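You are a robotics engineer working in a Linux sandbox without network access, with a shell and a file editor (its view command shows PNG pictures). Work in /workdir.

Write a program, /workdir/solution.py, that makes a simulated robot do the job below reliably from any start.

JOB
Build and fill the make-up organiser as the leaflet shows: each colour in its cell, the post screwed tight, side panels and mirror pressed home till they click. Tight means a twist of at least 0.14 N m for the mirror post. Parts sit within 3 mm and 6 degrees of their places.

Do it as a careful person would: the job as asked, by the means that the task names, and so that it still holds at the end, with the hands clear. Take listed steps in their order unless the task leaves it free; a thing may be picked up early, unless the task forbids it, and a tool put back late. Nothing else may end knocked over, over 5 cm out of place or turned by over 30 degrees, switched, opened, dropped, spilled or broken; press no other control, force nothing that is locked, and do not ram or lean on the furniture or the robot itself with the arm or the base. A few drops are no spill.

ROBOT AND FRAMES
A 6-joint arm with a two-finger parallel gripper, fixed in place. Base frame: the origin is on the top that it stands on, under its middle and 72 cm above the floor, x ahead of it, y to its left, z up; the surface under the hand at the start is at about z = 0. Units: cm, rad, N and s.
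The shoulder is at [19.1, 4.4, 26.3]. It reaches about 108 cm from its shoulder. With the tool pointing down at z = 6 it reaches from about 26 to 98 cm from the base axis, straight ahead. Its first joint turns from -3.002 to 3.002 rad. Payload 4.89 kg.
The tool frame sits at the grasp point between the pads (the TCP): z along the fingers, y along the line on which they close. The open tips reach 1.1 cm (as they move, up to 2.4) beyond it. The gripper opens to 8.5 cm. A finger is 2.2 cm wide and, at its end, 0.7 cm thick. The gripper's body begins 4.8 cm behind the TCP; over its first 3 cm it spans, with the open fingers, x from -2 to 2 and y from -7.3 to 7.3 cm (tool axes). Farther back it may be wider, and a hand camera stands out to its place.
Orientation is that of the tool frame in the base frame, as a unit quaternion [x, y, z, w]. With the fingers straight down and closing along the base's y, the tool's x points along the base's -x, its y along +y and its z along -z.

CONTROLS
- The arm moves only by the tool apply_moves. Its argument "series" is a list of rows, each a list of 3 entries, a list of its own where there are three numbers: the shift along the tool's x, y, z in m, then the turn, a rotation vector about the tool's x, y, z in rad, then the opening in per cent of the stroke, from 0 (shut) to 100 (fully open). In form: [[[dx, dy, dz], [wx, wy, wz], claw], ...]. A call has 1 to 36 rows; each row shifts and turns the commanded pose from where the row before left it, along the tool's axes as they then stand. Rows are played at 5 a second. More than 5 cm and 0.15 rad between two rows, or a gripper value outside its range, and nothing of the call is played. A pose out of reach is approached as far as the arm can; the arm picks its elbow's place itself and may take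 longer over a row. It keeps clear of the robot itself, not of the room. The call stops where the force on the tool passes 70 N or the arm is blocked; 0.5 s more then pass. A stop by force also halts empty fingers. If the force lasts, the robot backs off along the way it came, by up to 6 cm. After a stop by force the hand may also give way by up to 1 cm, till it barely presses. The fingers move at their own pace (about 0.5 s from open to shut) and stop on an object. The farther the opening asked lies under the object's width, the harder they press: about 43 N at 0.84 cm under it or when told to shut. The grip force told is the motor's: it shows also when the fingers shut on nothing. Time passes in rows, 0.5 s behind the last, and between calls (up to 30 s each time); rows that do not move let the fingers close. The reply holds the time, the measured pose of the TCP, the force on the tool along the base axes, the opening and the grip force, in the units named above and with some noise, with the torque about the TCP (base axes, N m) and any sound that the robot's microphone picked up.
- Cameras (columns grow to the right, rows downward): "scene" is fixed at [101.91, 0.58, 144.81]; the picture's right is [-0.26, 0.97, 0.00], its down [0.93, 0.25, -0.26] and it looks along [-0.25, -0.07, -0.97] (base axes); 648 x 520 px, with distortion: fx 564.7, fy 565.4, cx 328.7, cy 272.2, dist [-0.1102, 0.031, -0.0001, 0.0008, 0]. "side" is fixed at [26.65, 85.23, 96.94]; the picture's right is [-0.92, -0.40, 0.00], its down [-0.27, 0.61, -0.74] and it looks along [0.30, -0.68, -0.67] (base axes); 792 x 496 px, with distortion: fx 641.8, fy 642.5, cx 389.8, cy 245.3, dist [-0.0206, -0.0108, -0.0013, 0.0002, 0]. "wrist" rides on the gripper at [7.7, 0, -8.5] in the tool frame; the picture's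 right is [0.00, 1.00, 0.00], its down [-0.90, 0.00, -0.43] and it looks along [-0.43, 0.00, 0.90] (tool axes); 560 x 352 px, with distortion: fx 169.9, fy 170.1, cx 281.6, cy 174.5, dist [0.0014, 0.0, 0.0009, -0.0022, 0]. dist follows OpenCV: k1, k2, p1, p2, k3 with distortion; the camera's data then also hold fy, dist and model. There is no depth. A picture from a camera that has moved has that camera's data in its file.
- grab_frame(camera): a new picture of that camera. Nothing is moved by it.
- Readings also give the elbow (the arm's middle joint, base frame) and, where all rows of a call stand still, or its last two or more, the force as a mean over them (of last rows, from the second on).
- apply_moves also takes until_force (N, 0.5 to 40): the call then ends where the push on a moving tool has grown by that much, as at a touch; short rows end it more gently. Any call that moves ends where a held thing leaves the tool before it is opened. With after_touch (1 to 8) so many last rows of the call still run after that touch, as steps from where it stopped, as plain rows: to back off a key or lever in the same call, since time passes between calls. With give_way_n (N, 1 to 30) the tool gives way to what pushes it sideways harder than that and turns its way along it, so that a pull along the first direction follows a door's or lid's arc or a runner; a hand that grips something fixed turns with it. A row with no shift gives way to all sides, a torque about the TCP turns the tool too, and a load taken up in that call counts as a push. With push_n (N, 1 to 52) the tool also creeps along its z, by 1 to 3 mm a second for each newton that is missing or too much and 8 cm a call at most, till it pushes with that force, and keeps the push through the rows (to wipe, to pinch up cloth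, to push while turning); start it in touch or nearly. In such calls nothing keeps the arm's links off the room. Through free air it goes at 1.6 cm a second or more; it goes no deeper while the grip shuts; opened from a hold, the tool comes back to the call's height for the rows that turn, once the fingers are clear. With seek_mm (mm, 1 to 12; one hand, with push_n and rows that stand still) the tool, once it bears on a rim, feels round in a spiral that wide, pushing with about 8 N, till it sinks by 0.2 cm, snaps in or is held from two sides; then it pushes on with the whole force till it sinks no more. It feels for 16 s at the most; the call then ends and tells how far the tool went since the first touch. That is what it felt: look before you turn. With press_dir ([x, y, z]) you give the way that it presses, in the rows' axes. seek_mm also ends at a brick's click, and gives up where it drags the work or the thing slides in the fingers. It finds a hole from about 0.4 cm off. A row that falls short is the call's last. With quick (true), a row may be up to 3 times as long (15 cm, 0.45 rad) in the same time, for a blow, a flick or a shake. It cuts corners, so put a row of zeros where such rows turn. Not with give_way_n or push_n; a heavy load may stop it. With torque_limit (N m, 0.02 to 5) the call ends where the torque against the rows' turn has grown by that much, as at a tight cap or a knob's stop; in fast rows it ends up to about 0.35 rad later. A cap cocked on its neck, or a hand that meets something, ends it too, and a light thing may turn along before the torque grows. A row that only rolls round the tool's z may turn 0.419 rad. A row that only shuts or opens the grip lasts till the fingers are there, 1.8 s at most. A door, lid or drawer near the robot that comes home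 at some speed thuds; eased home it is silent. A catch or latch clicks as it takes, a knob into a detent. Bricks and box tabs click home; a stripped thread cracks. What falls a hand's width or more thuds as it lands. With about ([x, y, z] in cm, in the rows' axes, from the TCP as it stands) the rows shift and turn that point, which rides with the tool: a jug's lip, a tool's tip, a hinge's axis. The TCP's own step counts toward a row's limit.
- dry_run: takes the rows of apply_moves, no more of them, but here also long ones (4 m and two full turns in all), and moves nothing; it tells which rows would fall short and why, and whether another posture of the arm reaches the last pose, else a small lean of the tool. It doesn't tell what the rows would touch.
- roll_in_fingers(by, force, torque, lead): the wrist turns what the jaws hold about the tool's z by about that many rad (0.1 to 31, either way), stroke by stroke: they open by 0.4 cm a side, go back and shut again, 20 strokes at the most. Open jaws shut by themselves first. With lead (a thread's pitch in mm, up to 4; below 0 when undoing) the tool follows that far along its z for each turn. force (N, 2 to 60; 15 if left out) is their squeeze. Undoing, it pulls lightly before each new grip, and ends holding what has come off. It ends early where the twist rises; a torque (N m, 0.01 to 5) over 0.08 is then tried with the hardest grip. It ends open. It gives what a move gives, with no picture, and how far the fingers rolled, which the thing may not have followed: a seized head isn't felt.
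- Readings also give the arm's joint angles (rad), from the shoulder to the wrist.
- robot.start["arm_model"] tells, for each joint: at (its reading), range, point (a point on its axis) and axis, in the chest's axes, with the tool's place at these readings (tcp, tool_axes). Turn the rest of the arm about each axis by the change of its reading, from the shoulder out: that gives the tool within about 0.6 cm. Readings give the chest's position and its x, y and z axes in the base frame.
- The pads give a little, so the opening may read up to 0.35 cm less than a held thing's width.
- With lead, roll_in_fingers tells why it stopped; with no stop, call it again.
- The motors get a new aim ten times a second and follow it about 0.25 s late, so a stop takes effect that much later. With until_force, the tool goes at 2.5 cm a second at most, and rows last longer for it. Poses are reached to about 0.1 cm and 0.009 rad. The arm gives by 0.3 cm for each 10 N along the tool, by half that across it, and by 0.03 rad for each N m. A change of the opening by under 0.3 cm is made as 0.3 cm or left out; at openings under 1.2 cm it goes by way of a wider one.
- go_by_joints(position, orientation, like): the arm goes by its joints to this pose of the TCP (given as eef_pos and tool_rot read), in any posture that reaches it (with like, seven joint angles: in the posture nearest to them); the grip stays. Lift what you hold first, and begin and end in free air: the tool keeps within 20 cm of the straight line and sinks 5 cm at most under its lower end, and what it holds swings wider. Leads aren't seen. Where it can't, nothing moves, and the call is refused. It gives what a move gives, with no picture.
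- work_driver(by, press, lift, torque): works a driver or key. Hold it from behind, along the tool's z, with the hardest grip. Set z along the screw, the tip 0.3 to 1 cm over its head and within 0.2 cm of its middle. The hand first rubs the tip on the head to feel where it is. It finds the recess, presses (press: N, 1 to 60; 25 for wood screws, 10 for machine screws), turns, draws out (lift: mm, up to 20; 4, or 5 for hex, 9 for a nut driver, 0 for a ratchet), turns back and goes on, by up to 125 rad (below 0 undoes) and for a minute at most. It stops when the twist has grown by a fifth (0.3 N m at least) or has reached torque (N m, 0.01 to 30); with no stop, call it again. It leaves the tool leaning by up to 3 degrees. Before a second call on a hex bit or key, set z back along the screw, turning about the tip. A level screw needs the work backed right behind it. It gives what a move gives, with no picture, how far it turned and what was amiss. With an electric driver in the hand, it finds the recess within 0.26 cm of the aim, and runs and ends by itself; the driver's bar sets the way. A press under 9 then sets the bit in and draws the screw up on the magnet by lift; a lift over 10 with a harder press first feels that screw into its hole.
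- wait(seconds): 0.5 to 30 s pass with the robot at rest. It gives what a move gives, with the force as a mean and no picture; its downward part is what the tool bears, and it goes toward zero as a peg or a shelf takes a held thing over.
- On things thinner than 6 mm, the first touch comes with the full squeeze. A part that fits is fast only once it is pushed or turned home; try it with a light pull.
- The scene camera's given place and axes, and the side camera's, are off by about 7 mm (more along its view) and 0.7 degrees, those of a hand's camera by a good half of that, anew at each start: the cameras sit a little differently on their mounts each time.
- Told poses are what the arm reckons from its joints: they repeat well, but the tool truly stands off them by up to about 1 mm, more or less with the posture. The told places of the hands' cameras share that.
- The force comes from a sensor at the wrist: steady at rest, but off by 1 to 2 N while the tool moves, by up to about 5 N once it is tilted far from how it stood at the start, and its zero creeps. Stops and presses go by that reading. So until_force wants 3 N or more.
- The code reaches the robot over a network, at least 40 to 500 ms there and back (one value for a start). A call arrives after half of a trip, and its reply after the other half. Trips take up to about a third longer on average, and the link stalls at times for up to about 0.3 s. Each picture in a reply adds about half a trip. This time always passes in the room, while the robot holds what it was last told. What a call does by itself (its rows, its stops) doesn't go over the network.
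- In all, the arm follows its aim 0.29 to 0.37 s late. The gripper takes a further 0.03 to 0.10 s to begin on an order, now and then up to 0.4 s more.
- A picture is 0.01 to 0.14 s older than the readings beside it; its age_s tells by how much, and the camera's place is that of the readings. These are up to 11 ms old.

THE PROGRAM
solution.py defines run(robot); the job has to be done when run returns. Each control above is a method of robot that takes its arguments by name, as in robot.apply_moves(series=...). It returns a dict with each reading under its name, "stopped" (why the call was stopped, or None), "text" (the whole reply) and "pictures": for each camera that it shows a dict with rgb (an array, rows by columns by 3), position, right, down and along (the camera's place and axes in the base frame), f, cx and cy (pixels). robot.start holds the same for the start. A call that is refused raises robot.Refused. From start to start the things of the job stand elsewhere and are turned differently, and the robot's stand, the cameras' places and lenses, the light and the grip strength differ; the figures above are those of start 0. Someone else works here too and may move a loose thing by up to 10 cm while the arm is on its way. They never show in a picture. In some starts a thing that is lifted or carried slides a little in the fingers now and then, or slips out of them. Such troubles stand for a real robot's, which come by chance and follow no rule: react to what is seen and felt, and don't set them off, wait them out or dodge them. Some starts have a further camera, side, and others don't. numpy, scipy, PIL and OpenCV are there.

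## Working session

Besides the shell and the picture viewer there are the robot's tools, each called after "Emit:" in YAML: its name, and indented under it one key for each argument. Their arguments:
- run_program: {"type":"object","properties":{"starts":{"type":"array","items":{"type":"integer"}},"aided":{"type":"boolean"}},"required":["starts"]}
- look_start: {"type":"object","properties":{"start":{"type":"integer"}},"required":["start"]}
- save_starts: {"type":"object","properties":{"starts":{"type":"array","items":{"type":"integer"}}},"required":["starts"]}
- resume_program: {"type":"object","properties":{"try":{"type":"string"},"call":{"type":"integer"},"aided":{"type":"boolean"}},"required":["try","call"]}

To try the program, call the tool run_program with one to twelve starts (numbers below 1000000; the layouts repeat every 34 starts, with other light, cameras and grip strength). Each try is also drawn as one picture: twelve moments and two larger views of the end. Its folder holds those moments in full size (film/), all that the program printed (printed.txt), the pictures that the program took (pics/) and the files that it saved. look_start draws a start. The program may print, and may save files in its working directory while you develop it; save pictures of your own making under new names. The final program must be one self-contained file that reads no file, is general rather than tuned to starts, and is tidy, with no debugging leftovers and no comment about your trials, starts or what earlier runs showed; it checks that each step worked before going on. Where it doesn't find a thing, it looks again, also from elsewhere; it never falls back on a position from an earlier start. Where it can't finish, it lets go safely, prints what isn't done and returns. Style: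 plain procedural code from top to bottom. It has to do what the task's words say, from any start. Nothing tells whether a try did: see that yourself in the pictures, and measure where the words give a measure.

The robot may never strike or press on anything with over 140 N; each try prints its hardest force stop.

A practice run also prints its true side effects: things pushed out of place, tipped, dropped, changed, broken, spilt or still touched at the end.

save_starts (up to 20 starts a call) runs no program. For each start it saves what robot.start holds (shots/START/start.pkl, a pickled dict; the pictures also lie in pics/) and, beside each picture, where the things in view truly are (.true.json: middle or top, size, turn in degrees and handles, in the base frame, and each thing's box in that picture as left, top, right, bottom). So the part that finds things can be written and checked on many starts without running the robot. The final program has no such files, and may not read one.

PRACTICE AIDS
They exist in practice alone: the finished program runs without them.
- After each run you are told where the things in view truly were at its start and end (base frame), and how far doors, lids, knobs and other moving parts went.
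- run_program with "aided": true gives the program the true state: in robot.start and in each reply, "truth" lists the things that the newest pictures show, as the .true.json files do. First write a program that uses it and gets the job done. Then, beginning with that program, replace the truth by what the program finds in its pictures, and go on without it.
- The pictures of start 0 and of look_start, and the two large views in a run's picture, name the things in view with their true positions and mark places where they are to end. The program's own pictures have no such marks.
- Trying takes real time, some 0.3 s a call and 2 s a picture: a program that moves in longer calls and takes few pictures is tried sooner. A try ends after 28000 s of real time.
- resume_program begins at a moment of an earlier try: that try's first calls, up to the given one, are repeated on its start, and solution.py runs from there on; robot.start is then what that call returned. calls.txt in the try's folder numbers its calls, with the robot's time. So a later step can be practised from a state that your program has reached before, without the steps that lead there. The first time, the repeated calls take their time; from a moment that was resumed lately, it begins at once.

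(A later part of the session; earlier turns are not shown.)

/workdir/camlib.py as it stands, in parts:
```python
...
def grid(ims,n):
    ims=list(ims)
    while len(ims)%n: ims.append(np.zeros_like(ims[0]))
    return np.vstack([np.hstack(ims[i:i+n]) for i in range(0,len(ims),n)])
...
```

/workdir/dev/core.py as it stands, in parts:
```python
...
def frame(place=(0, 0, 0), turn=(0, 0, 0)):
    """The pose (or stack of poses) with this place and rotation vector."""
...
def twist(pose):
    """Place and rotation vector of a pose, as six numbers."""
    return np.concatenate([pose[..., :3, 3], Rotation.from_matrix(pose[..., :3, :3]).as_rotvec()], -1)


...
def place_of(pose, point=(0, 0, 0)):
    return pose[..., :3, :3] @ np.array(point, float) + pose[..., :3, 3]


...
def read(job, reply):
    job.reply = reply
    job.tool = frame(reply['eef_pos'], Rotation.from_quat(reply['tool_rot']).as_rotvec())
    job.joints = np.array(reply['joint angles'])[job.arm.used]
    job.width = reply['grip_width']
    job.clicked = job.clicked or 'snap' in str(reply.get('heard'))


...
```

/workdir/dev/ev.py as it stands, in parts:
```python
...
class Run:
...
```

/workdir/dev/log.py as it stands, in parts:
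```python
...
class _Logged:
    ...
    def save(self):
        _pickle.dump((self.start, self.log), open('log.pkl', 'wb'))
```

```bash
cd /workdir/dev; cat > q8.py <<'E'
from ev import *
for run,n in [tuple(map(int,a.split(':'))) for a in sys.argv[1:]]:
    R=Run(run,n); L=open('/workdir/runs/%03d_start%d/trace.txt'%(run,n)).read().split('\n')
    drops=[int(l.split()[0]) for l in L if 'DROP' in l]
    for l in L:
        if 'slipped' in l and int(l.split()[0])-3 not in drops:
            c=int(l.split()[0]); t=max(int(x.split()[0]) for x in L if 'took True' in x and int(x.split()[0])<=c)
            print('==',n,c,[s[1][1] for s in R.states if s[0]<=c and s[1][0]=='plan'][-1])
            for i in range(t-1,c+1):
                nm,kw,r=R.log[i]
                if 'eef_pos' in r: print('  ',i+1,r['time'],len(kw['series']),r['eef_pos'],r['grip_width'],r['finger_force'],(r['stopped'] or '')[:50],r.get('heard'))
            print('  ',[x[11:90] for x in L if ' find ' in x and int(x.split()[0])>c][:2])
E
python q8.py 16:2 16:4 16:10 16:14
```

```text
== 2 357 ['yellow bottle']
   355 655.0 1 [88.17, -23.74, 8.29] 1.51 33.4  None
   356 656.8 6 [88.16, -23.71, 10.75] 1.51 33.0  None
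   357 658.4 14 [86.25, -22.01, 19.13] 0.0 26.1 stopped in row 5: the held thing left the tool; th None
   358 663.3 20 [83.88, -30.39, 6.91] 8.52 0.1  None
   [' find yellow bottle 0.39 [14.77  1.56] [-28.12  -5.34   2.32] up 0.00 5s', ' find yellow bottle 0.38 [0.02 0.  ] [-28.12  -5.32   2.32] up 0.00 4s']
== 4 232 ['top panel']
   229 447.4 1 [58.5, 5.72, 2.29] 5.81 28.9  None
   230 449.3 6 [58.55, 5.7, 4.8] 5.81 28.7  None
   231 450.2 1 [58.49, 5.6, 4.67] 5.81 29.1  None
   232 452.1 8 [58.23, -0.44, 11.26] 0.0 23.7 stopped in row 6: the held thing left the tool; th None
   233 453.6 4 [58.19, -0.42, 17.03] 0.0 23.3  None
   [' find top panel 0.68 [10.93  0.18] [ 11.5  -11.6   -0.02]  3s', ' find top panel 0.63 [0.03 0.  ] [ 11.52 -11.59  -0.01]  1s']
== 4 270 ['drawer']
   267 518.2 1 [41.79, 21.69, 4.27] 5.64 28.5  None
   268 520.1 6 [41.81, 21.68, 6.75] 5.64 28.7  None
   269 521.0 1 [41.66, 21.69, 6.67] 5.64 29.0  None
   270 525.1 25 [60.82, 7.88, 9.56] 0.0 23.6 stopped in row 17: the held thing left the tool; t None
   271 526.8 5 [60.76, 7.94, 17.0] 0.0 23.6  None
   [' find drawer 0.34 [6.6  0.48] [ 17.33 -15.3    0.66] up 0.98 6s', ' find drawer 0.33 [0.04 0.  ] [ 17.32 -15.27   0.66] up 0.98 5s']
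== 4 449 ['yellow bottle']
   447 826.9 1 [80.36, -22.24, 8.31] 1.53 29.4  None
   448 828.8 6 [80.33, -22.22, 10.77] 1.53 28.7  None
   449 830.5 12 [77.35, -20.48, 19.1] 0.0 22.2 stopped in row 5: the held thing left the tool; th None
   450 834.0 13 [76.42, -29.2, 6.88] 8.53 0.1  None
   [' find yellow bottle 0.41 [14.13  1.57] [-17.59  -8.21   1.52] up -0.00 6s', ' find yellow bottle 0.29 [0.31 0.01] [-17.84  -8.02   1.53] up 0.00 6s']
== 10 194 ['right side panel']
   192 404.1 1 [45.54, 5.1, 6.72] 0.59 33.4  None
   193 406.0 6 [45.5, 5.11, 9.29] 0.59 34.1  None
   194 407.7 7 [54.59, -3.55, 13.26] 0.0 27.9 stopped in row 5: the held thing left the tool; th None
   195 409.1 3 [54.59, -3.53, 16.98] 0.0 28.0  None
   [' find right side panel 0.61 [10.9   1.48] [20.07 -3.35  1.25] up 0.09 2s', ' find right side panel 0.66 [0.07 0.03] [20.13 -3.34  1.13] up 0.12 1s']
== 10 386 ['blue bottle']
   384 744.2 1 [88.81, -20.75, 8.23] 1.52 35.1  None
   385 746.2 6 [88.82, -20.74, 10.73] 1.52 34.8  None
   386 748.2 12 [79.72, -20.64, 19.19] 0.0 28.1 stopped in row 7: the held thing left the tool; th thud
   387 750.6 8 [77.77, -29.24, 6.92] 8.53 0.0  crash
   [' find blue bottle 0.08  [-18.99  -8.85  11.81]  5s', ' find blue bottle 0.11  [-19.01  -8.85  11.81]  6s']
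== 14 482 ['mirror post']
   481 928.6 1 [39.29, -3.11, 11.06] 2.57 43.9  None
   482 930.4 6 [39.24, -3.09, 13.53] 0.79 43.2 stopped in row 6: the held thing left the tool; th None
   483 931.7 3 [39.22, -3.11, 16.98] 0.79 43.7  None
   [' find mirror post 0.56 [2.45 0.01] [22.04  7.39  0.93]  1s', ' find mirror post 0.54 [0.04 0.  ] [22.05  7.41  0.94]  6s']
```

View /workdir/runs/016_start10/film.png

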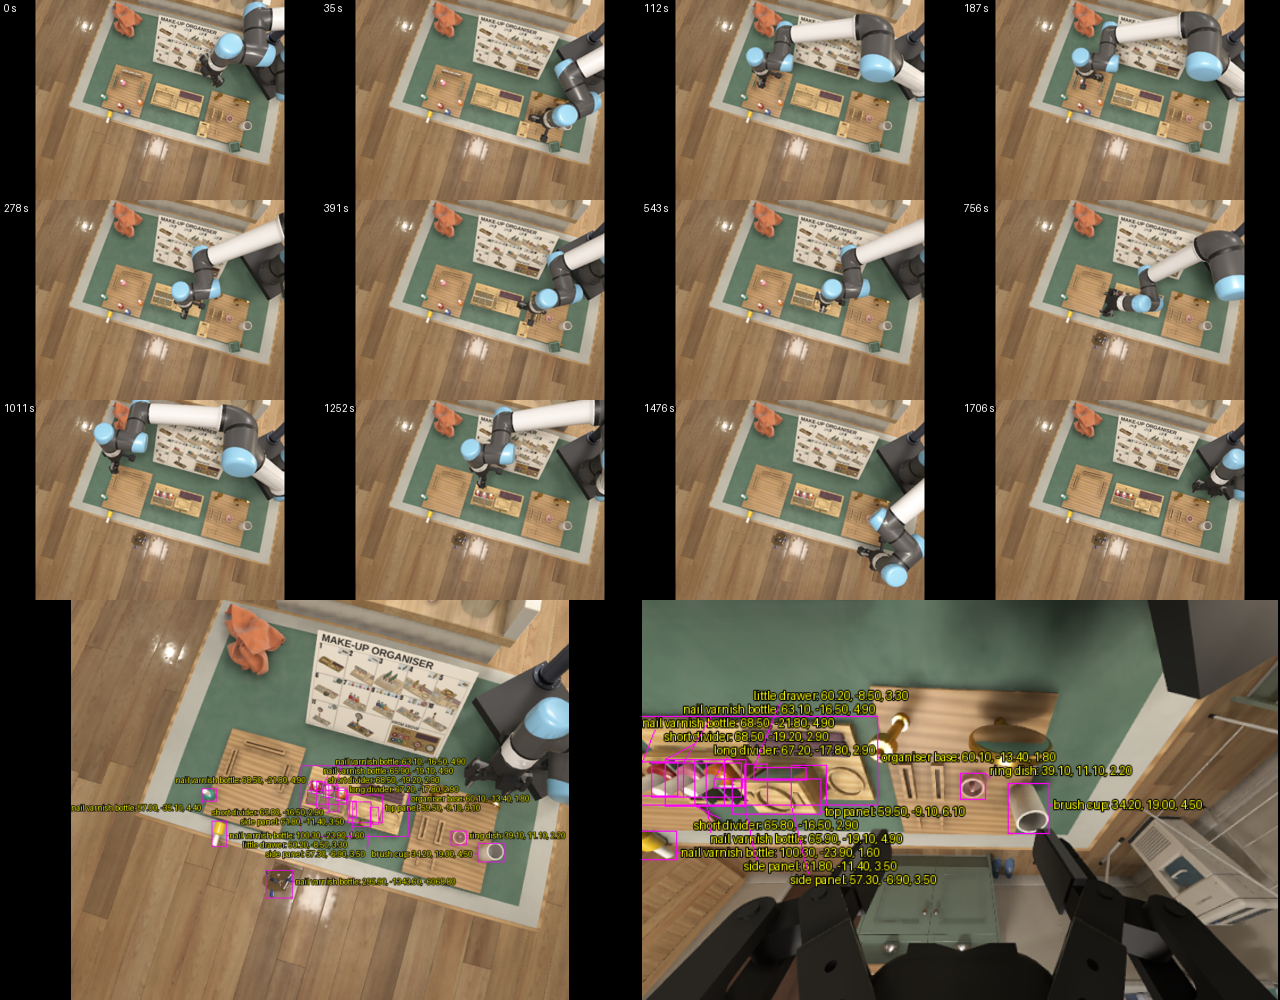

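```bash
cd /workdir/dev; cat > q9.py <<'E'
from ev import *
TN={'long':'long divider','short':'short divider','side':'side panel','top':'top panel','drawer':'little drawer','bottle':'nail varnish bottle','cup':'brush cup','dish':'ring dish'}
for d in sorted(glob.glob('/workdir/runs/01[%s]_start*/states.pkl'%sys.argv[1])):
    run,n=int(d.split('/')[3][:3]),int(d.split('start')[1].split('/')[0]); R=Run(run,n); seen=set()
    for s in R.states:
        if s[1][0]=='follow_base' and s[5]:
            p=R.T[s[5]]; tn=[v for k,v in TN.items() if k in p.name]
            if not tn: continue
            r=[r for _,_,r in R.log[:s[0]] if 'eef_pos' in r][-1]; T=frame(r['eef_pos'],Rotation.from_quat(r['tool_rot']).as_rotvec())
            c=place_of(T@s[6],p.middle); tr=[t for t in R.log[s[0]-1][2]['truth'] if t['name']==tn[0]]
            if not tr: continue
            t=min(tr,key=lambda t:norm(t['centre']-c)); e=T[:3,:3].T@(t['centre']-c)
            if (norm(e)>0.33 or t['tilt']>2) and (p.name,s[6].tobytes()) not in seen:
                seen.add((p.name,s[6].tobytes())); print(run,n,s[0],p.name,'off in tool',e.round(2),'tilt',t['tilt'],'lean %.0f'%np.degrees(np.arccos(-T[2,2])),r['grip_width'])
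E
python q9.py 46; cd ../runs; awk '$1>=22 && $1<=80' 016_start18/trace.txt | grep -v -E 'base True|^  22' | cut -c1-130 | head -40
```

```text
14 3 369 brush cup off in tool [0.07 0.06 0.11] tilt 180 lean 45 4.72
14 30 237 pink bottle off in tool [ 0.14 -0.    0.34] tilt 0 lean 0 1.48
14 30 351 brush cup off in tool [-0.01  0.02  0.04] tilt 180 lean 45 4.72
14 35 54 left short divider off in tool [-0.03 -0.03  0.21] tilt 4 lean 0 0.4
14 35 127 right side panel off in tool [ 0.11 -0.01  1.72] tilt 0 lean 0 0.61
14 35 344 brush cup off in tool [-0.04  0.    0.05] tilt 180 lean 45 4.72
14 46 179 top panel off in tool [-0.06  0.23  0.63] tilt 4 lean 0 5.33
14 61 54 left short divider off in tool [0.04 0.01 0.09] tilt 3 lean 0 0.41
16 11 235 drawer off in tool [ 0.15 -0.07  0.27] tilt 4 lean 0 5.64
16 18 193 long divider off in tool [-0.35 -0.01 -0.04] tilt 0 lean 0 0.39
16 2 61 left short divider off in tool [-0.07 -0.    0.21] tilt 3 lean 0 0.41
16 2 217 drawer off in tool [-0.11 -0.02  0.37] tilt 3 lean 0 5.64
16 8 460 ring dish off in tool [ 0.06 -0.04  0.57] tilt 1 lean nan 3.96
  26    88  find left short divider 0.29 [7.54 2.22] [-9.74 -5.64  4.41] up 0.96 6s
  30   100  find left short divider 0.17 [6.56 1.79] [-13.5   -1.61   7.49] up 0.09 5s
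  34   110  find base 0.49 [0.65 0.  ] [-0.  0.  0.]  2s
  34   110  find left short divider 0.15  [-13.49  -2.28   7.52] up 0.09 6s
  38   128  find left short divider 0.38 [41.67  2.31] [-25.76 -39.55   1.73] up -0.97 7s
  42   145  find left short divider 0.08  [-25.76 -39.55   1.73] up -0.97 4s
  46   157  find left short divider 0.24 [38.4   1.18] [-9.29 -6.28  8.48] up -0.67 7s
  50   171  find left short divider 0.25 [1.58 2.78] [-10.14  -6.59   5.27] up 0.87 5s
  54   182  find base 0.27 [0.65 0.  ] [-0.  0.  0.]  3s
  54   182  find left short divider 0.20 [10.77  1.8 ] [-18.32  -2.61  -0.48] up 0.02 6s
  58   198  find left short divider 0.19 [7.01 1.53] [-17.22  -9.54   1.33] up -1.00 5s
  62   209  find base 0.26 [0.21 0.  ] [0. 0. 0.]  3s
  62   209  find left short divider 0.25 [24.61  2.82] [-26.05  12.76  -0.08] up 0.92 8s
  66   226  find left short divider 0.27 [4.96 1.22] [-20.14  12.59   1.79] up 0.02 5s
  70   240  find left short divider 0.23 [70.09  0.79] [ 43.68 -13.76   6.95] up 0.12 7s
  74   252  find left short divider 0.24 [2.61 0.29] [ 44.25 -13.05   4.5 ] up 0.17 5s
  78   264  find left short divider 0.22 [39.99  1.44] [ 9.48  7.69 -1.67] up 0.99 7s/workdir/dev/q9.py:14: RuntimeWarning: invalid value encountered in arccos
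  seen.add((p.name,s[6].tobytes())); print(run,n,s[0],p.name,'off in tool',e.round(2),'tilt',t['tilt'],'lean %.0f'%np.degrees(np.arccos(-T[2,2])),r['grip_width'])
```

```bash
cd /workdir/runs; awk '$1<=24' 016_start18/trace.txt | cut -c1-130; awk '$1>=80 && $1<=230' 016_start18/trace.txt | cut -c1-130 | grep -v 'find left short' | head -50; cd ../dev; python - <<'E'
from ev import *
R=Run(16,18); print(R.states[8][3],{k:twist(v) for k,v in R.states[8][4].items()})
ims=[R.log[c-1][2]['pictures'][R.log[c-1][1]['camera']]['rgb'] for c in range(1,23) if R.log[c-1][0]=='grab_frame']
save('/tmp/a.png',grid([cv2.resize(i,(560,400)) for i in ims],4))
E
```

```text
   1     0  find base 0.65  [0. 0. 0.]  1s
  12    30  find base 0.55 [0. 0.] [ 0. -0.  0.]  1s
  12    30  find base 0.28 [0.42 0.  ] [0. 0. 0.]  4s
  22    51  find left board 0.26  [-29.81  -1.8   -0.01]  2s
  22    51  find long divider 0.55  [-30.17   8.31   4.22] up -0.82 6s
  22    51  find left short divider 0.21  [-14.37  -3.2    2.18] up -0.58 7s
  22    51  find right short divider 0.16    6s
  22    51  find red bottle 0.32  [-28.79 -12.34   0.85]  6s
  22    51  find pink bottle 0.26  [-32.11   1.08   0.84]  6s
  22    51  find orange bottle 0.42  [-20.17 -14.5    0.86]  6s
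  22    51  find blue bottle 0.35  [-26.07   1.25   0.85]  7s
  22    51  find teal bottle 0.32  [-40.58  -8.5    0.84]  6s
  22    51  find yellow bottle 0.37  [-35.57 -15.12   0.85]  7s
  22    51  find right board 0.26  [31.25 -2.26  0.01]  3s
  22    51  find left side panel 0.41  [22.23 -2.06  0.87]  7s
  22    51  find right side panel 0.33  [27.23 -2.14  0.87]  8s
  22    51  find mirror post 0.38  [22.81  7.85  0.87]  9s
  22    51  find mirror 0.34  [36.23  7.98  0.88]  12s
  22    51  find top panel 0.18  [ 4.67 -2.17  1.4 ]  9s
  22    51  find drawer 0.35  [ 41.3  -12.07   0.88]  11s
  22    51  find brush cup 0.52  [40.23  0.47  0.88]  7s
  22    51  find ring dish 0.13    6s
  86   292  find right short divider 0.33  [-10.14  -7.22  -0.09] up 0.75 6s
  90   305  find right short divider 0.17  [-10.14  -7.22  -0.09] up 0.75 5s
  94   317  find right short divider 0.19 [29.04  1.54] [-38.82   1.23   2.19] up 0.84 6s
  98   330  find right short divider 0.22 [0.78 0.68] [-37.71   0.93   1.22] up 0.99 4s
 102   341  base True [0.22 0.01 0.01]
 102   341  find right short divider 0.18 [24.44  0.81] [-17.92 -11.15  -0.47] up 0.78 7s
 106   356  find right short divider 0.17  [-17.92 -11.15  -0.47] up 0.78 5s
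 110   368  base True [-0.21 -0.02 -0.01]
 110   368  find right short divider 0.25 [25.97  1.55] [-26.19  12.58   0.22] up 0.93 7s
 114   381  find right short divider 0.28 [5.91 2.95] [-23.9   12.31  -1.96] up -0.99 4s
 118   394  find right short divider 0.22 [73.42  1.53] [ 42.98 -14.11   3.51] up -0.02 6s
 122   406  find right short divider 0.27 [5.05 0.34] [ 42.42 -10.67   7.45] up -0.23 4s
 126   417  find right short divider 0.35 [38.25  1.87] [11.42  7.86  3.14] up -0.88 7s
 130   431  find right short divider 0.23 [4.62 0.45] [ 9.32  6.8  -0.99] up -0.94 6s
 134   444  base True [ 0.09  0.09 -0.  ]
 134   444  find top panel 0.25 [0.71 0.08] [ 3.7  -3.03  1.92]  5s
 138   458  find pink bottle 0.32 [0.89 0.  ] [-32.9    0.98   0.85]  4s
 142   471  find ring dish 0.32  [32.4  -1.69 -0.7 ]  5s
 146   483  find ring dish 0.14  [32.4  -1.69 -0.7 ]  4s
 150   493  find ring dish 0.50 [1.7  0.09] [32.11 -2.19  0.86]  6s
 154   506  find ring dish 0.33 [0.1 0. ] [32.2  -2.15  0.86]  3s
 154   506 !! plan there is no way to take it
 160   521  find long divider 0.39 [0.47 2.66] [-30.82   8.86   1.39] up 0.99 5s
 160   521  plan 0.20 final 7 0 [0.  0.  1.4] 0s
 165   533  find long divider 0.71 [0.97 0.01] [-30.     8.92   0.89] up 0.99 1s
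 165   533  plan 0.39 final 8 0 [0.  0.  1.4] 0s
 167   540  feel 6 short 0.06 miss [0.07 0.02 0.05] F [ 0.   0.2 -0.4] 
 168   541  took True 0.44 31.9
 171   547  base True [ 0.23 -0.24 -0.01]
 174   550  base True [ 0.02 -0.02 -0.01]
 177   556  feel 8 short 2.31 miss [0.08 0.03 0.15] F [-1.2  0.9  4.4] 
 180   559  base True [-0.01 -0.    0.01]
 183   564  feel 8 short 2.25 miss [-0.01  0.08  0.14] F [-2.   0.9  5.3] 
 186   568  base True [-0.   -0.01 -0.  ]
 190   574  feel 8 short 2.22 miss [0.12 0.03 0.22] F [-1.2  1.4  7.2] 
 193   578  base True [ 0.02  0.02 -0.  ]
 196   584  feel 8 short 2.30 miss [0.05 0.02 0.15] F [-1.1  0.3  4.2] 
 199   586  base True [-0.02 -0.01  0.  ]
 203   594  feel 8 short 2.12 miss [0.05 0.04 0.25] F [-0.6  1.8  4.6] 
 206   597  base True [-0.01  0.01  0.  ]
 210   604  feel 8 short 2.22 miss [0.06 0.01 0.21] F [-0.6 -0.9  4.8] 
 213   607  base True [ 0.03  0.01 -0.  ]
 216   613  feel 8 short 2.17 miss [0.01 0.   0.11] F [-0.8 -0.2  3.5] 
 217   615 !! insert it does not go in
 220   622  feel 4 short 0.72 miss [0.05 0.06 0.13] F [ 0.1 -0.4  2.6] 
 228   634  base True [ 0.09 -0.04  0.03]
 228   634  find long divider 0.55 [2.13 1.57] [-10.49 -13.16   0.2 ] up -0.00 4s
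 228   634  plan 1.50 STAGE 45 45 [ 3.02 -0.64  1.5 ] 3s
{'wrist': (array([ 0.168, -0.341,  5.09 ], dtype=float32), 0), 'scene': (array([ 0.181, -0.372,  5.049], dtype=float32), 0)} {'wrist': array([-0.014,  0.03 , -0.1  , -0.004, -0.003,  0.009]), 'scene': array([-0.143, -0.331, -0.133,  0.   , -0.001,  0.009])}
```

```bash
cd /workdir/dev; wc -l src/*; cat src/10_geometry.py src/20_parts.py src/30_arm.py
```

```text
  186 src/10_geometry.py
   84 src/20_parts.py
  149 src/30_arm.py
  138 src/40_vision.py
  291 src/45_search.py
   98 src/50_plan.py
   96 src/55_grips.py
   81 src/60_survey.py
  106 src/70_choose.py
   99 src/75_watch.py
  268 src/80_handle.py
 1596 total
"""Builds and fills the make-up organiser.

Lengths are in cm and angles in rad. A pose is a 4 x 4 matrix; unless said otherwise it is given in
the robot's frame. The organiser's own frame lies under the middle of its base, with x along the
base from the tray to the cup's ring and y towards the back.
"""
from types import SimpleNamespace as Record

import cv2
import numpy as np
from numpy.linalg import inv, norm
from scipy.spatial.transform import Rotation

X, Y, Z = np.eye(3)
QUARTER = np.pi / 2


class Setback(Exception):
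    """A step has gone wrong in a way that may be put right."""


# ---------------------------------------------------------------------------------------------
# Poses and solids

def frame(place=(0, 0, 0), turn=(0, 0, 0)):
    """The pose (or stack of poses) with this place and rotation vector."""
    place, turn = np.broadcast_arrays(np.array(place, float), np.array(turn, float))
    pose = np.zeros(place.shape[:-1] + (4, 4))
    pose[..., :3, :3] = Rotation.from_rotvec(turn.reshape(-1, 3)).as_matrix().reshape(turn.shape + (3,))
    pose[..., :3, 3] = place
    pose[..., 3, 3] = 1
    return pose


def spin(angles):
    """Turns about z."""
    return frame(turn=np.multiply.outer(angles, Z))


def raised(pose, height):
    return frame(np.multiply.outer(height, Z)) @ pose


def twist(pose):
    """Place and rotation vector of a pose, as six numbers."""
    return np.concatenate([pose[..., :3, 3], Rotation.from_matrix(pose[..., :3, :3]).as_rotvec()], -1)


def apply(pose, points):
    return np.asarray(points, float) @ np.swapaxes(pose[..., :3, :3], -1, -2) + pose[..., None, :3, 3]


def place_of(pose, point=(0, 0, 0)):
    return pose[..., :3, :3] @ np.array(point, float) + pose[..., :3, 3]


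def unit(vectors):
    return vectors / (norm(vectors, axis=-1, keepdims=True) + 1e-12)


def box(middle, size, paint=None, turn=(0, 0, 0), sharp=True):
    """A block of this paint. Without paint it is a hole, open towards its z, in the shapes listed before it."""
    return Record(pose=frame(middle, turn), half=np.array(size, float) / 2, round=False, paint=paint, sharp=sharp)


def rod(middle, width, length, paint=None, turn=(0, 0, 0), sharp=True):
    shape = box(middle, (width, width, length), paint, turn, sharp)
    shape.round = True
    return shape


def shape_distance(shape, points):
    """How far points lie outside one shape; negative within it."""
    local = (points - shape.pose[:3, 3]) @ shape.pose[:3, :3]
    over = np.abs(local) - shape.half
    if shape.round:
        over[..., 0] = np.hypot(local[..., 0], local[..., 1]) - shape.half[0]
        over[..., 1] = -np.inf
    if not shape.paint:
        over[..., 2] = -local[..., 2] - shape.half[2]
    return norm(np.maximum(over, 0), axis=-1) + np.minimum(over.max(-1), 0)


def distance(shapes, points):
    """How far points lie outside the solid that the shapes make up."""
    gap = np.full(points.shape[:-1], np.inf)
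    for shape in shapes:
        own = shape_distance(shape, points)
        gap = np.minimum(gap, own) if shape.paint else np.maximum(gap, -own)
    return gap


def first_hit(shapes, eye, rays):
    """The distance at which each ray from the eye meets the solid."""
    near, far = [], []
    for shape in shapes:
        start = (eye - shape.pose[:3, 3]) @ shape.pose[:3, :3]
        way = rays @ shape.pose[:3, :3] + 1e-12
        one, other = (-shape.half - start) / way, (shape.half - start) / way
        low, high = np.minimum(one, other), np.maximum(one, other)
        if shape.round:
            flat = way[:, 0] ** 2 + way[:, 1] ** 2
            middle = -(way[:, :2] @ start[:2]) / flat
            square = middle ** 2 - (start[:2] @ start[:2] - shape.half[0] ** 2) / flat
            root = np.sign(square) * np.sqrt(np.abs(square))
            low[:, :2], high[:, :2] = (middle - root)[:, None], (middle + root)[:, None]
        near.append(low.max(1))
        far.append(high.min(1))
    trials = np.array([a if shape.paint else b for shape, a, b in zip(shapes, near, far)]) + 1e-3
    filled = np.zeros(trials.shape, bool)
    for shape, a, b in zip(shapes, near, far):
        filled[(trials > a) & (trials < b)] = bool(shape.paint)
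    return np.where(filled & (trials > 0), trials, np.inf).min(0)


def spread(half, step):
    count = max(2, round(2 * half / step))
    return ((np.arange(count) + 0.5) / count * 2 - 1) * half


def circle(radius, step):
    angles = spread(np.pi, min(step / radius, 0.4))
    return np.stack([np.cos(angles), np.sin(angles), 0 * angles], 1)


def creases(shapes, step):
    """Points on the solid's outer edges, with the edges' directions."""
    points, ways = [], []
    for shape in shapes:
        half = shape.half
        if shape.round:
            out = circle(half[0], step)
            edges = [(out * half[0] + end * half[2] * Z, out, Z) for end in (-1, 1)]
        else:
            edges = [(np.outer(spread(half @ along, step), along) + half * (a * one + b * other), one, other)
                     for along, one, other in ((X, Y, Z), (Y, Z, X), (Z, X, Y)) for a in (-1, 1) for b in (-1, 1)]
        for edge, one, other in edges:
            filled = sum(distance(shapes, apply(shape.pose, edge + 0.02 * (a * one + b * other))) < 0
                         for a in (-1, 1) for b in (-1, 1))
            outer = (filled == 1) & shape.sharp
            points.append(apply(shape.pose, edge)[outer])
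            ways.append((np.cross(one, other) + 0 * edge)[outer] @ shape.pose[:3, :3].T)
    return np.concatenate(points), np.concatenate(ways)


def outlines(shapes, eye, step):
    """Points on the lines along which the eye grazes the solid's rods, with the lines' directions."""
    points, ways = [np.zeros((0, 3))], [np.zeros((0, 3))]
    for shape in shapes:
        x, y, _ = (eye - shape.pose[:3, 3]) @ shape.pose[:3, :3]
        if shape.round and shape.paint and shape.sharp and np.hypot(x, y) > 1.2 * shape.half[0]:
            for side in (-1, 1):
                angle = np.arctan2(y, x) + side * np.arccos(shape.half[0] / np.hypot(x, y))
                out = np.array([np.cos(angle), np.sin(angle), 0])
                line = np.outer(spread(shape.half[2], step), Z) + out * shape.half[0]
                inner, outer = (distance(shapes, apply(shape.pose, line + k * out)) for k in (-0.02, 0.02))
                line = apply(shape.pose, line + 0.005 * out)[(inner < 0) & (outer > 0)]
                points.append(line)
                ways.append(0 * line + shape.pose[:3, 2])
    return np.concatenate(points), np.concatenate(ways)


def skin(shapes, step):
    """Points on the solid's faces, with their outward normals and their paints."""
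    points, normals, paints = [], [], []
    for shape in shapes:
        half = shape.half
        faces = []
        for out, one, other in ((Z, X, Y),) if shape.round else ((Z, X, Y), (X, Y, Z), (Y, Z, X)):
            face = np.array([a * one + b * other
                             for a in spread(half @ one, step) for b in spread(half @ other, step)])
            faces += [(face + end * half * out, 0 * face + end * out) for end in (-1, 1)]
        if shape.round:
            out = circle(half[0], step)
            faces += [(out * half[0] + z * Z, out) for z in spread(half[2], step)]
            faces += [(out * (half[0] - 0.15) + end * half[2] * Z, 0 * out + end * Z) for end in (-1, 1)]
        for face, out in faces:
            face, out = apply(shape.pose, face), out @ shape.pose[:3, :3].T * (1 if shape.paint else -1)
            bare = (distance(shapes, face - 0.01 * out) < 0) & (distance(shapes, face + 0.01 * out) > 0)
            points.append(face[bare])
            normals.append(out[bare])
    points, normals = np.concatenate(points), np.concatenate(normals)
    paints = np.empty(len(points), object)
    for shape in shapes:
        paints[shape_distance(shape, points - 0.01 * normals) < 0] = shape.paint
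    return points, normals, paints


# ---------------------------------------------------------------------------------------------
# The kit. A part's frame lies under the middle of its foot, with z up and x along its length.

FLOOR = 1.4                                  # top of the base plate
TRAY = np.array([-8.1, -1.9, FLOOR])         # middle of the tray's floor
TRAY_RIM = 3.6
STAND = np.array([3.4, -2.6, FLOOR])         # middle of the floor between the side panels
PANEL_FOOT = 0.6                             # bottom of the side panels' slots
ROOF = PANEL_FOOT + 4.8                      # the side panels' shoulders
RING = np.array([11.5, -2.6, FLOOR])
STUD = np.array([-8.1, 4.6, FLOOR])
BOARD = 0.86                                 # thickness of the boards that the kit is laid out on
ROWS = (('red', 'pink', 'orange'), ('blue', 'teal', 'yellow'))      # back row, front row
ACROSS = QUARTER * X                         # turns a rod to lie along y


def holder(seat, size, slot):
    """A slotted block on a board, in which a flat part stands ready."""
    middle, turn = np.split(twist(raised(seat, 0.55)), 2)
    return [box(middle, (*size, 1.1), 'board', turn), box(middle, (*np.add(slot, 0.2), 1.1), None, turn, False)]


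BASE_SHAPES = [
    box((0, 0, 0.7), (29.6, 13.4, 1.4), 'wood'),
    box(TRAY + 1.1 * Z, (12.4, 8.6, 2.2), 'wood'), box(TRAY + 1.1 * Z, (11, 7.2, 2.2)),
    box(TRAY + 1.1 * Z, (11.7, 0.5, 2.2)),
    *[box(TRAY + (x, 0, 1.1), (0.5, 7.9, 2.2)) for x in (-1.9, 1.9)],
    *[box(STAND + (x, 0, -0.4), (0.7, 5.9, 0.8)) for x in (-3.2, 3.2)],
    box(STAND + (0, 3.06, 0.575), (5.1, 0.5, 1.15), 'wood'),
    rod(RING + 0.3 * Z, 5.8, 0.6, 'wood'), rod(RING + 0.3 * Z, 5.1, 0.6),
    rod(STUD + 0.575 * Z, 0.6, 1.15, 'brass'),
    box((7, 4.15, 1.85), (13.2, 3.5, 0.9), 'purple', sharp=False)]
LONG_SEAT, SHORT_SEATS = frame((0, 10.5, BOARD)), frame([(8.5, 3, BOARD), (-8.5, 3, BOARD)], QUARTER * Z)
SIDE_SEATS = frame([(-9.04, 0, BOARD), (-4.03, 0, BOARD)], QUARTER * Z)
POST_SEAT, MIRROR_SEAT = frame([(-8.55, 10, BOARD), (5, 9.95, BOARD)])
LEFT_BOARD_SHAPES = [
    box((0, 0, BOARD / 2), (23.9, 27.9, BOARD), 'board'),
    *holder(LONG_SEAT, (13.1, 1.83), (11.7, 0.5)),
    *holder(SHORT_SEATS[0], (9.27, 1.83), (7.9, 0.5)), *holder(SHORT_SEATS[1], (9.27, 1.83), (7.9, 0.5))]
RIGHT_BOARD_SHAPES = [
    box((0, 0, BOARD / 2), (23.9, 27.9, BOARD), 'board'),
    *holder(SIDE_SEATS[0], (7.25, 2.05), (5.9, 0.7)), *holder(SIDE_SEATS[1], (7.25, 2.05), (5.9, 0.7)),
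    *[box((x, -9.6, BOARD + 0.38), (0.75, 3.6, 0.76), 'board') for x in (-8.36, -3.75)]]
LEAFLET_SHAPES = [box((0, 27.4, 13.2), (48, 3, 33), 'white', -0.53 * X), box((0, 38, 9), (48, 20, 18), 'white')]
ROBOT_STAND_SHAPES = [box((0, -5.8, 5.5), (30.5, 34.4, 11), 'white'), rod((6, 0, 12), 10, 24, 'white'),
                      rod((-9.5, -17.5, 50), 7, 100, 'white')]
UNSEEN_SHAPES = [box((0, 0, 3.5), (130, 50, 7), 'wood'), *[box((x, 0, 6), (48, 50, 12), 'wood') for x in (-41, 41)]]
LONG_SHAPES = [box((0, 0, 1.5), (11.6, 0.4, 3), 'white'), *[box((x, 0, 2.225), (0.6, 0.4, 1.55)) for x in (-1.9, 1.9)]]
SHORT_SHAPES = [box((0, 0, 1.5), (7.8, 0.4, 3), 'sage'), box((0, 0, 0.775), (0.55, 0.4, 1.55), turn=np.pi * X)]
SIDE_SHAPES = [box((0, 0, 2.4), (5.8, 0.6, 4.8), 'wood'), box((0, 0, 5.3), (2.4, 0.6, 1), 'wood')]
TOP_SHAPES = [box((0, 0, 0.4), (8.8, 5.8, 0.8), 'wood'), *[box((x, 0, 0.4), (0.75, 2.55, 0.8)) for x in (-3.2, 3.2)],
              rod((0, 0, 1.1), 4.8, 0.6, 'wood'), rod((0, 0, 1.1), 4.25, 0.6)]
DRAWER_SHAPES = [box((0, 0, 1.84), (5.52, 5.52, 3.68), 'sage'), box((0, 0, 2), (5.05, 5.05, 3.4)),
                 rod((0, -3.1, 2), 0.6, 0.8, 'brass', ACROSS), rod((0, -4.03, 2), 1.45, 1.06, 'brass', ACROSS)]
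CUP_SHAPES = [rod((0, 0, 3.6), 4.8, 7.2, 'white'), rod((0, 0, 3.8), 4.1, 6.8)]
DISH_SHAPES = [rod((0, 0, 0.95), 4, 1.9, 'rose'), rod((0, 0, 1.15), 3.25, 1.5), rod((0, 0, 1.5), 0.6, 2.2, 'rose')]
POST_SHAPES = [rod((0, 0, 0.675), 2.15, 1.35, 'brass'), rod((0, 0, 4.5), 1.15, 6.4, 'brass'),
               rod((0, 0, 8.6), 2.4, 1.8, 'brass'), rod((0, 0, 10.1), 0.55, 1.2, 'brass')]
MIRROR_SHAPES = [rod((0, 0, 1), 1.6, 2, 'brass'), rod((0, 0, 6.55), 9.1, 1, 'brass', ACROSS),
                 rod((0, -0.48, 6.55), 8.27, 0.04, 'glass', ACROSS)]


def bottle_shapes(colour):
    return [rod((0, 0, 1.58), 3, 3.16, colour), rod((0, 0, 3.25), 2.3, 0.4, colour, sharp=False),
            rod((0, 0, 5.18), 1.48, 3.5, 'white')]


def new_thing(name, shapes, turns=1, rests=(np.eye(4),), heights=(0, 0), pose=None, **more):
    """Something to be seen and kept clear of; its pose is None till it is found.

    It looks the same in so many turns about its z. rests are the tilts in which it may be found,
    heights the range in which its lowest point may lie.
    """
    coarse = 1 if max(shape.half.max() for shape in shapes) < 15 else 8
    points, normals, paints = skin(shapes, 0.6 * coarse)
    edges = creases(shapes, 0.25 * coarse)
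    low, high = edges[0].min(0), edges[0].max(0)
    return Record(name=name, shapes=shapes, edges=edges, points=points, normals=normals, paints=paints,
                  middle=(low + high) / 2, half=(high - low) / 2, pose=pose, merit=0.0,
                  rests=rests, heights=heights,
                  radius=norm(edges[0] - (low + high) / 2, axis=1).max() + 0.1,
                  turns=spin(np.arange(turns) * 2 * np.pi / turns), **more)


# ---------------------------------------------------------------------------------------------
# The arm

STROKE = 8.5
MOST_ELBOW, MOST_WRIST = 2.75, 2.4           # bent farther, the arm meets itself
LEAST_WRIST = 0.3                            # any straighter, the wrist locks
DOWN = frame(turn=np.pi * Y)


def read(job, reply):
    job.reply = reply
    job.tool = frame(reply['eef_pos'], Rotation.from_quat(reply['tool_rot']).as_rotvec())
    job.joints = np.array(reply['joint angles'])[job.arm.used]
    job.width = reply['grip_width']
    job.clicked = job.clicked or 'snap' in str(reply.get('heard'))


def arm_model(start):
    model = start['arm_model']
    used = norm(model['axis'], axis=1) > 0.5
    chest = frame(start['chest position'])
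    chest[:3, :3] = np.transpose(start['chest axes'])
    tool = frame(model['tcp'], Rotation.from_matrix(np.transpose(model['tool_axes'])).as_rotvec())
    limits = np.array(model['range'])[used].T
    limits[1, 2], limits[:, 4] = MOST_ELBOW, (LEAST_WRIST, MOST_WRIST)
    return Record(used=used, at=np.array(model['at'])[used], limits=limits,
                  points=apply(chest, model['point'])[used], tool=chest @ tool,
                  axes=unit(np.array(model['axis'])[used] @ chest[:3, :3].T))


def posture(arm, joints):
    """The tool's pose and each joint's point and axis, for a stack of joint angles."""
    link, points, axes = np.eye(4), [], []
    for k, (point, axis) in enumerate(zip(arm.points, arm.axes)):
        link = link @ frame(point, np.outer(joints[:, k] - arm.at[k], axis)) @ frame(-point)
        points.append(place_of(link, point))
        axes.append(link[:, :3, :3] @ axis)
    return link @ arm.tool, np.stack(points, 1), np.stack(axes, 1)


def solve_joints(arm, tools):
    """Joint angles, elbow up, for a stack of tool poses, and which of the poses are within reach."""
    joints = np.tile([0, 0.5, 1.5, 2.2, QUARTER, 0], (len(tools), 1))
    wrists = place_of(tools, -24 * Z) - arm.points[0]
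    joints[:, 0] = np.arctan2(wrists[:, 1], wrists[:, 0]) - 0.25
    joints[:, 5] = twist(inv(posture(arm, joints)[0]) @ tools)[:, 5]
    for _ in range(14):
        reached, points, axes = posture(arm, joints)
        miss = np.hstack([(tools - reached)[:, :3, 3] / 30, twist(tools @ inv(reached))[:, 3:]])
        slopes = np.concatenate([np.cross(axes, reached[:, None, :3, 3] - points) / 30, axes], 2)
        step = np.linalg.solve(slopes @ slopes.transpose(0, 2, 1) + 1e-4 * np.eye(6), slopes @ miss[..., None])[..., 0]
        joints += step / np.maximum(1, np.abs(step).max(1, keepdims=True) / 0.5)
        joints[:, 2] = np.maximum(joints[:, 2], 0.1)
    joints[:, 5] = (joints[:, 5] + np.pi) % (2 * np.pi) - np.pi
    inside = ((joints > arm.limits[0] + 0.03) & (joints < arm.limits[1] - 0.03)).all(1)
    return joints, inside & (norm(miss, axis=1) < 1e-3)


def tip_length(width):
    """How far the fingertips reach beyond the grasp point at this opening."""
    return np.sqrt(5.75 ** 2 - (width / 2 - 0.55) ** 2) - 3.3


def hand_balls(width):
    """The gripper and its camera as balls (x, y, z, radius) in the tool's frame."""
    half, tip = width / 2, tip_length(width)
    finger = [(x, half + 0.35, tip - 0.35 - 0.6 * k, 0.35) for x in (-0.78, -0.26, 0.26, 0.78) for k in range(6)]
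    finger += [(x, half + 0.85, tip - 1.2 - 0.8 * k, 0.57) for x in (-0.45, 0.45) for k in range(4)]
    finger += [(x, half + 0.75, tip - 4.45, 0.65) for x in (-1.35, -0.45, 0.45, 1.35)]
    for x in (-0.7, 0.7):
        finger += [(x, half + 1.5, tip - 4.3, 0.8), (x, half + 2.4, tip - 5.1, 0.85)]
        finger += list(np.linspace((x, half + 2.4, tip - 5.1, 1), (x, 5.6 + half / 7, -6.4 - half / 2, 1), 4)[1:])
        finger += list(np.linspace((x, half + 0.75, tip - 4.45, 1), (x, 1.3, -7.7, 1.3), 4)[1:])
    body = [(x, y, -8.1, 2) for x in (-1.5, 1.5) for y in (-2, 0, 2)] + [(0, 0, z, 4.2) for z in (-12, -15.5, -19)]
    return np.vstack([finger, np.array(finger) * (1, -1, 1, 1), body, (4.5, 0, -12, 2.5), (8.2, 0, -10, 3)])


def arm_balls(arm, joints):
    """The wrist, forearm and upper arm as balls in the robot's frame, for a stack of joint angles."""
    tools, points, axes = posture(arm, joints)
    upper = points[:, 2] + 14 * axes[:, 2]
    links = ((place_of(tools, -24.2 * Z), points[:, 4], 5.8, 3), (points[:, 4], points[:, 3] + 2 * axes[:, 3], 6, 3),
             (points[:, 3], points[:, 2], 5, 8), (upper, points[:, 1], 7, 7))
    return np.concatenate([np.insert(np.linspace(one, other, count, axis=1), 3, radius, axis=2)
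                           for one, other, radius, count in links], 1)


def placed(balls, tools):
    centres = apply(tools, balls[:, :3])
    return np.concatenate([centres, 0 * centres[..., :1] + balls[:, 3:]], -1)


def follow(job, poses, **options):
    """Plays the poses as rows. Returns whether they ended early, at the touch that was asked for."""
    for first in range(0, len(poses), 36):
        some = np.array(poses[first:first + 36])
        steps = twist(inv(np.concatenate([job.aim[None], some[:-1]])) @ some)
        rows = [[(step[:3] / 100).tolist(), step[3:].tolist(), 100 * job.opening / STROKE] for step in steps]
        read(job, job.robot.apply_moves(series=rows, **options))
        trouble = job.reply['stopped'] or ('out of reach' in job.reply['text'] and 'out of reach')
        job.aim = job.tool if trouble else some[-1]
        if job.held and job.width < job.grip.width / 2:
            job.held.pose, job.held = job.tool @ job.hold, None
            raise Setback('it slipped out of the fingers')
        if trouble and 'as much as was asked' in trouble:
            return True
        if trouble:
            raise Setback(trouble)
    return False


def line(start, goal, step):
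    """Poses along the straight way to the goal, at most step apart."""
    move = twist(inv(start) @ goal)
    count = int(max(norm(move[:3]) / step, norm(move[3:]) / 0.14)) + 1
    moves = np.outer(np.arange(1, count + 1) / count, move)
    return start @ frame(moves[:, :3], moves[:, 3:])


def move(job, goal, step=3.0):
    """Goes straight to the goal, and makes up for an aim that has drifted."""
    follow(job, [*line(job.aim, goal, step), goal])
    miss = twist(inv(goal) @ job.tool)
    if norm(miss[:3]) > 0.15 or norm(miss[3:]) > 0.015:
        job.aim = job.tool
        follow(job, line(job.aim, goal, step))


def force(job):
    return np.array(job.reply['contact_force'])


def feel(job, goal, limit, step=0.3):
    """Goes straight towards the goal till it meets this force, and stays in touch. Returns how far short it is."""
    way, job.unloaded = unit((goal - job.aim)[:3, 3]), force(job)
    if follow(job, [job.aim, *line(job.aim, goal, step)], until_force=limit):
        job.aim = frame(((job.tool - goal)[:3, 3] @ way) * way) @ goal
        for _ in range(5):
            if (job.unloaded - force(job)) @ way > 0.4 * limit or (goal - job.aim)[:3, 3] @ way < 0.05:
                break
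            follow(job, [frame(0.15 * way) @ job.aim] * 2)
    return (goal - job.tool)[:3, 3] @ way


def set_fingers(job, opening):
    job.opening = float(np.clip(opening, 0, STROKE))
    follow(job, [job.aim])
```

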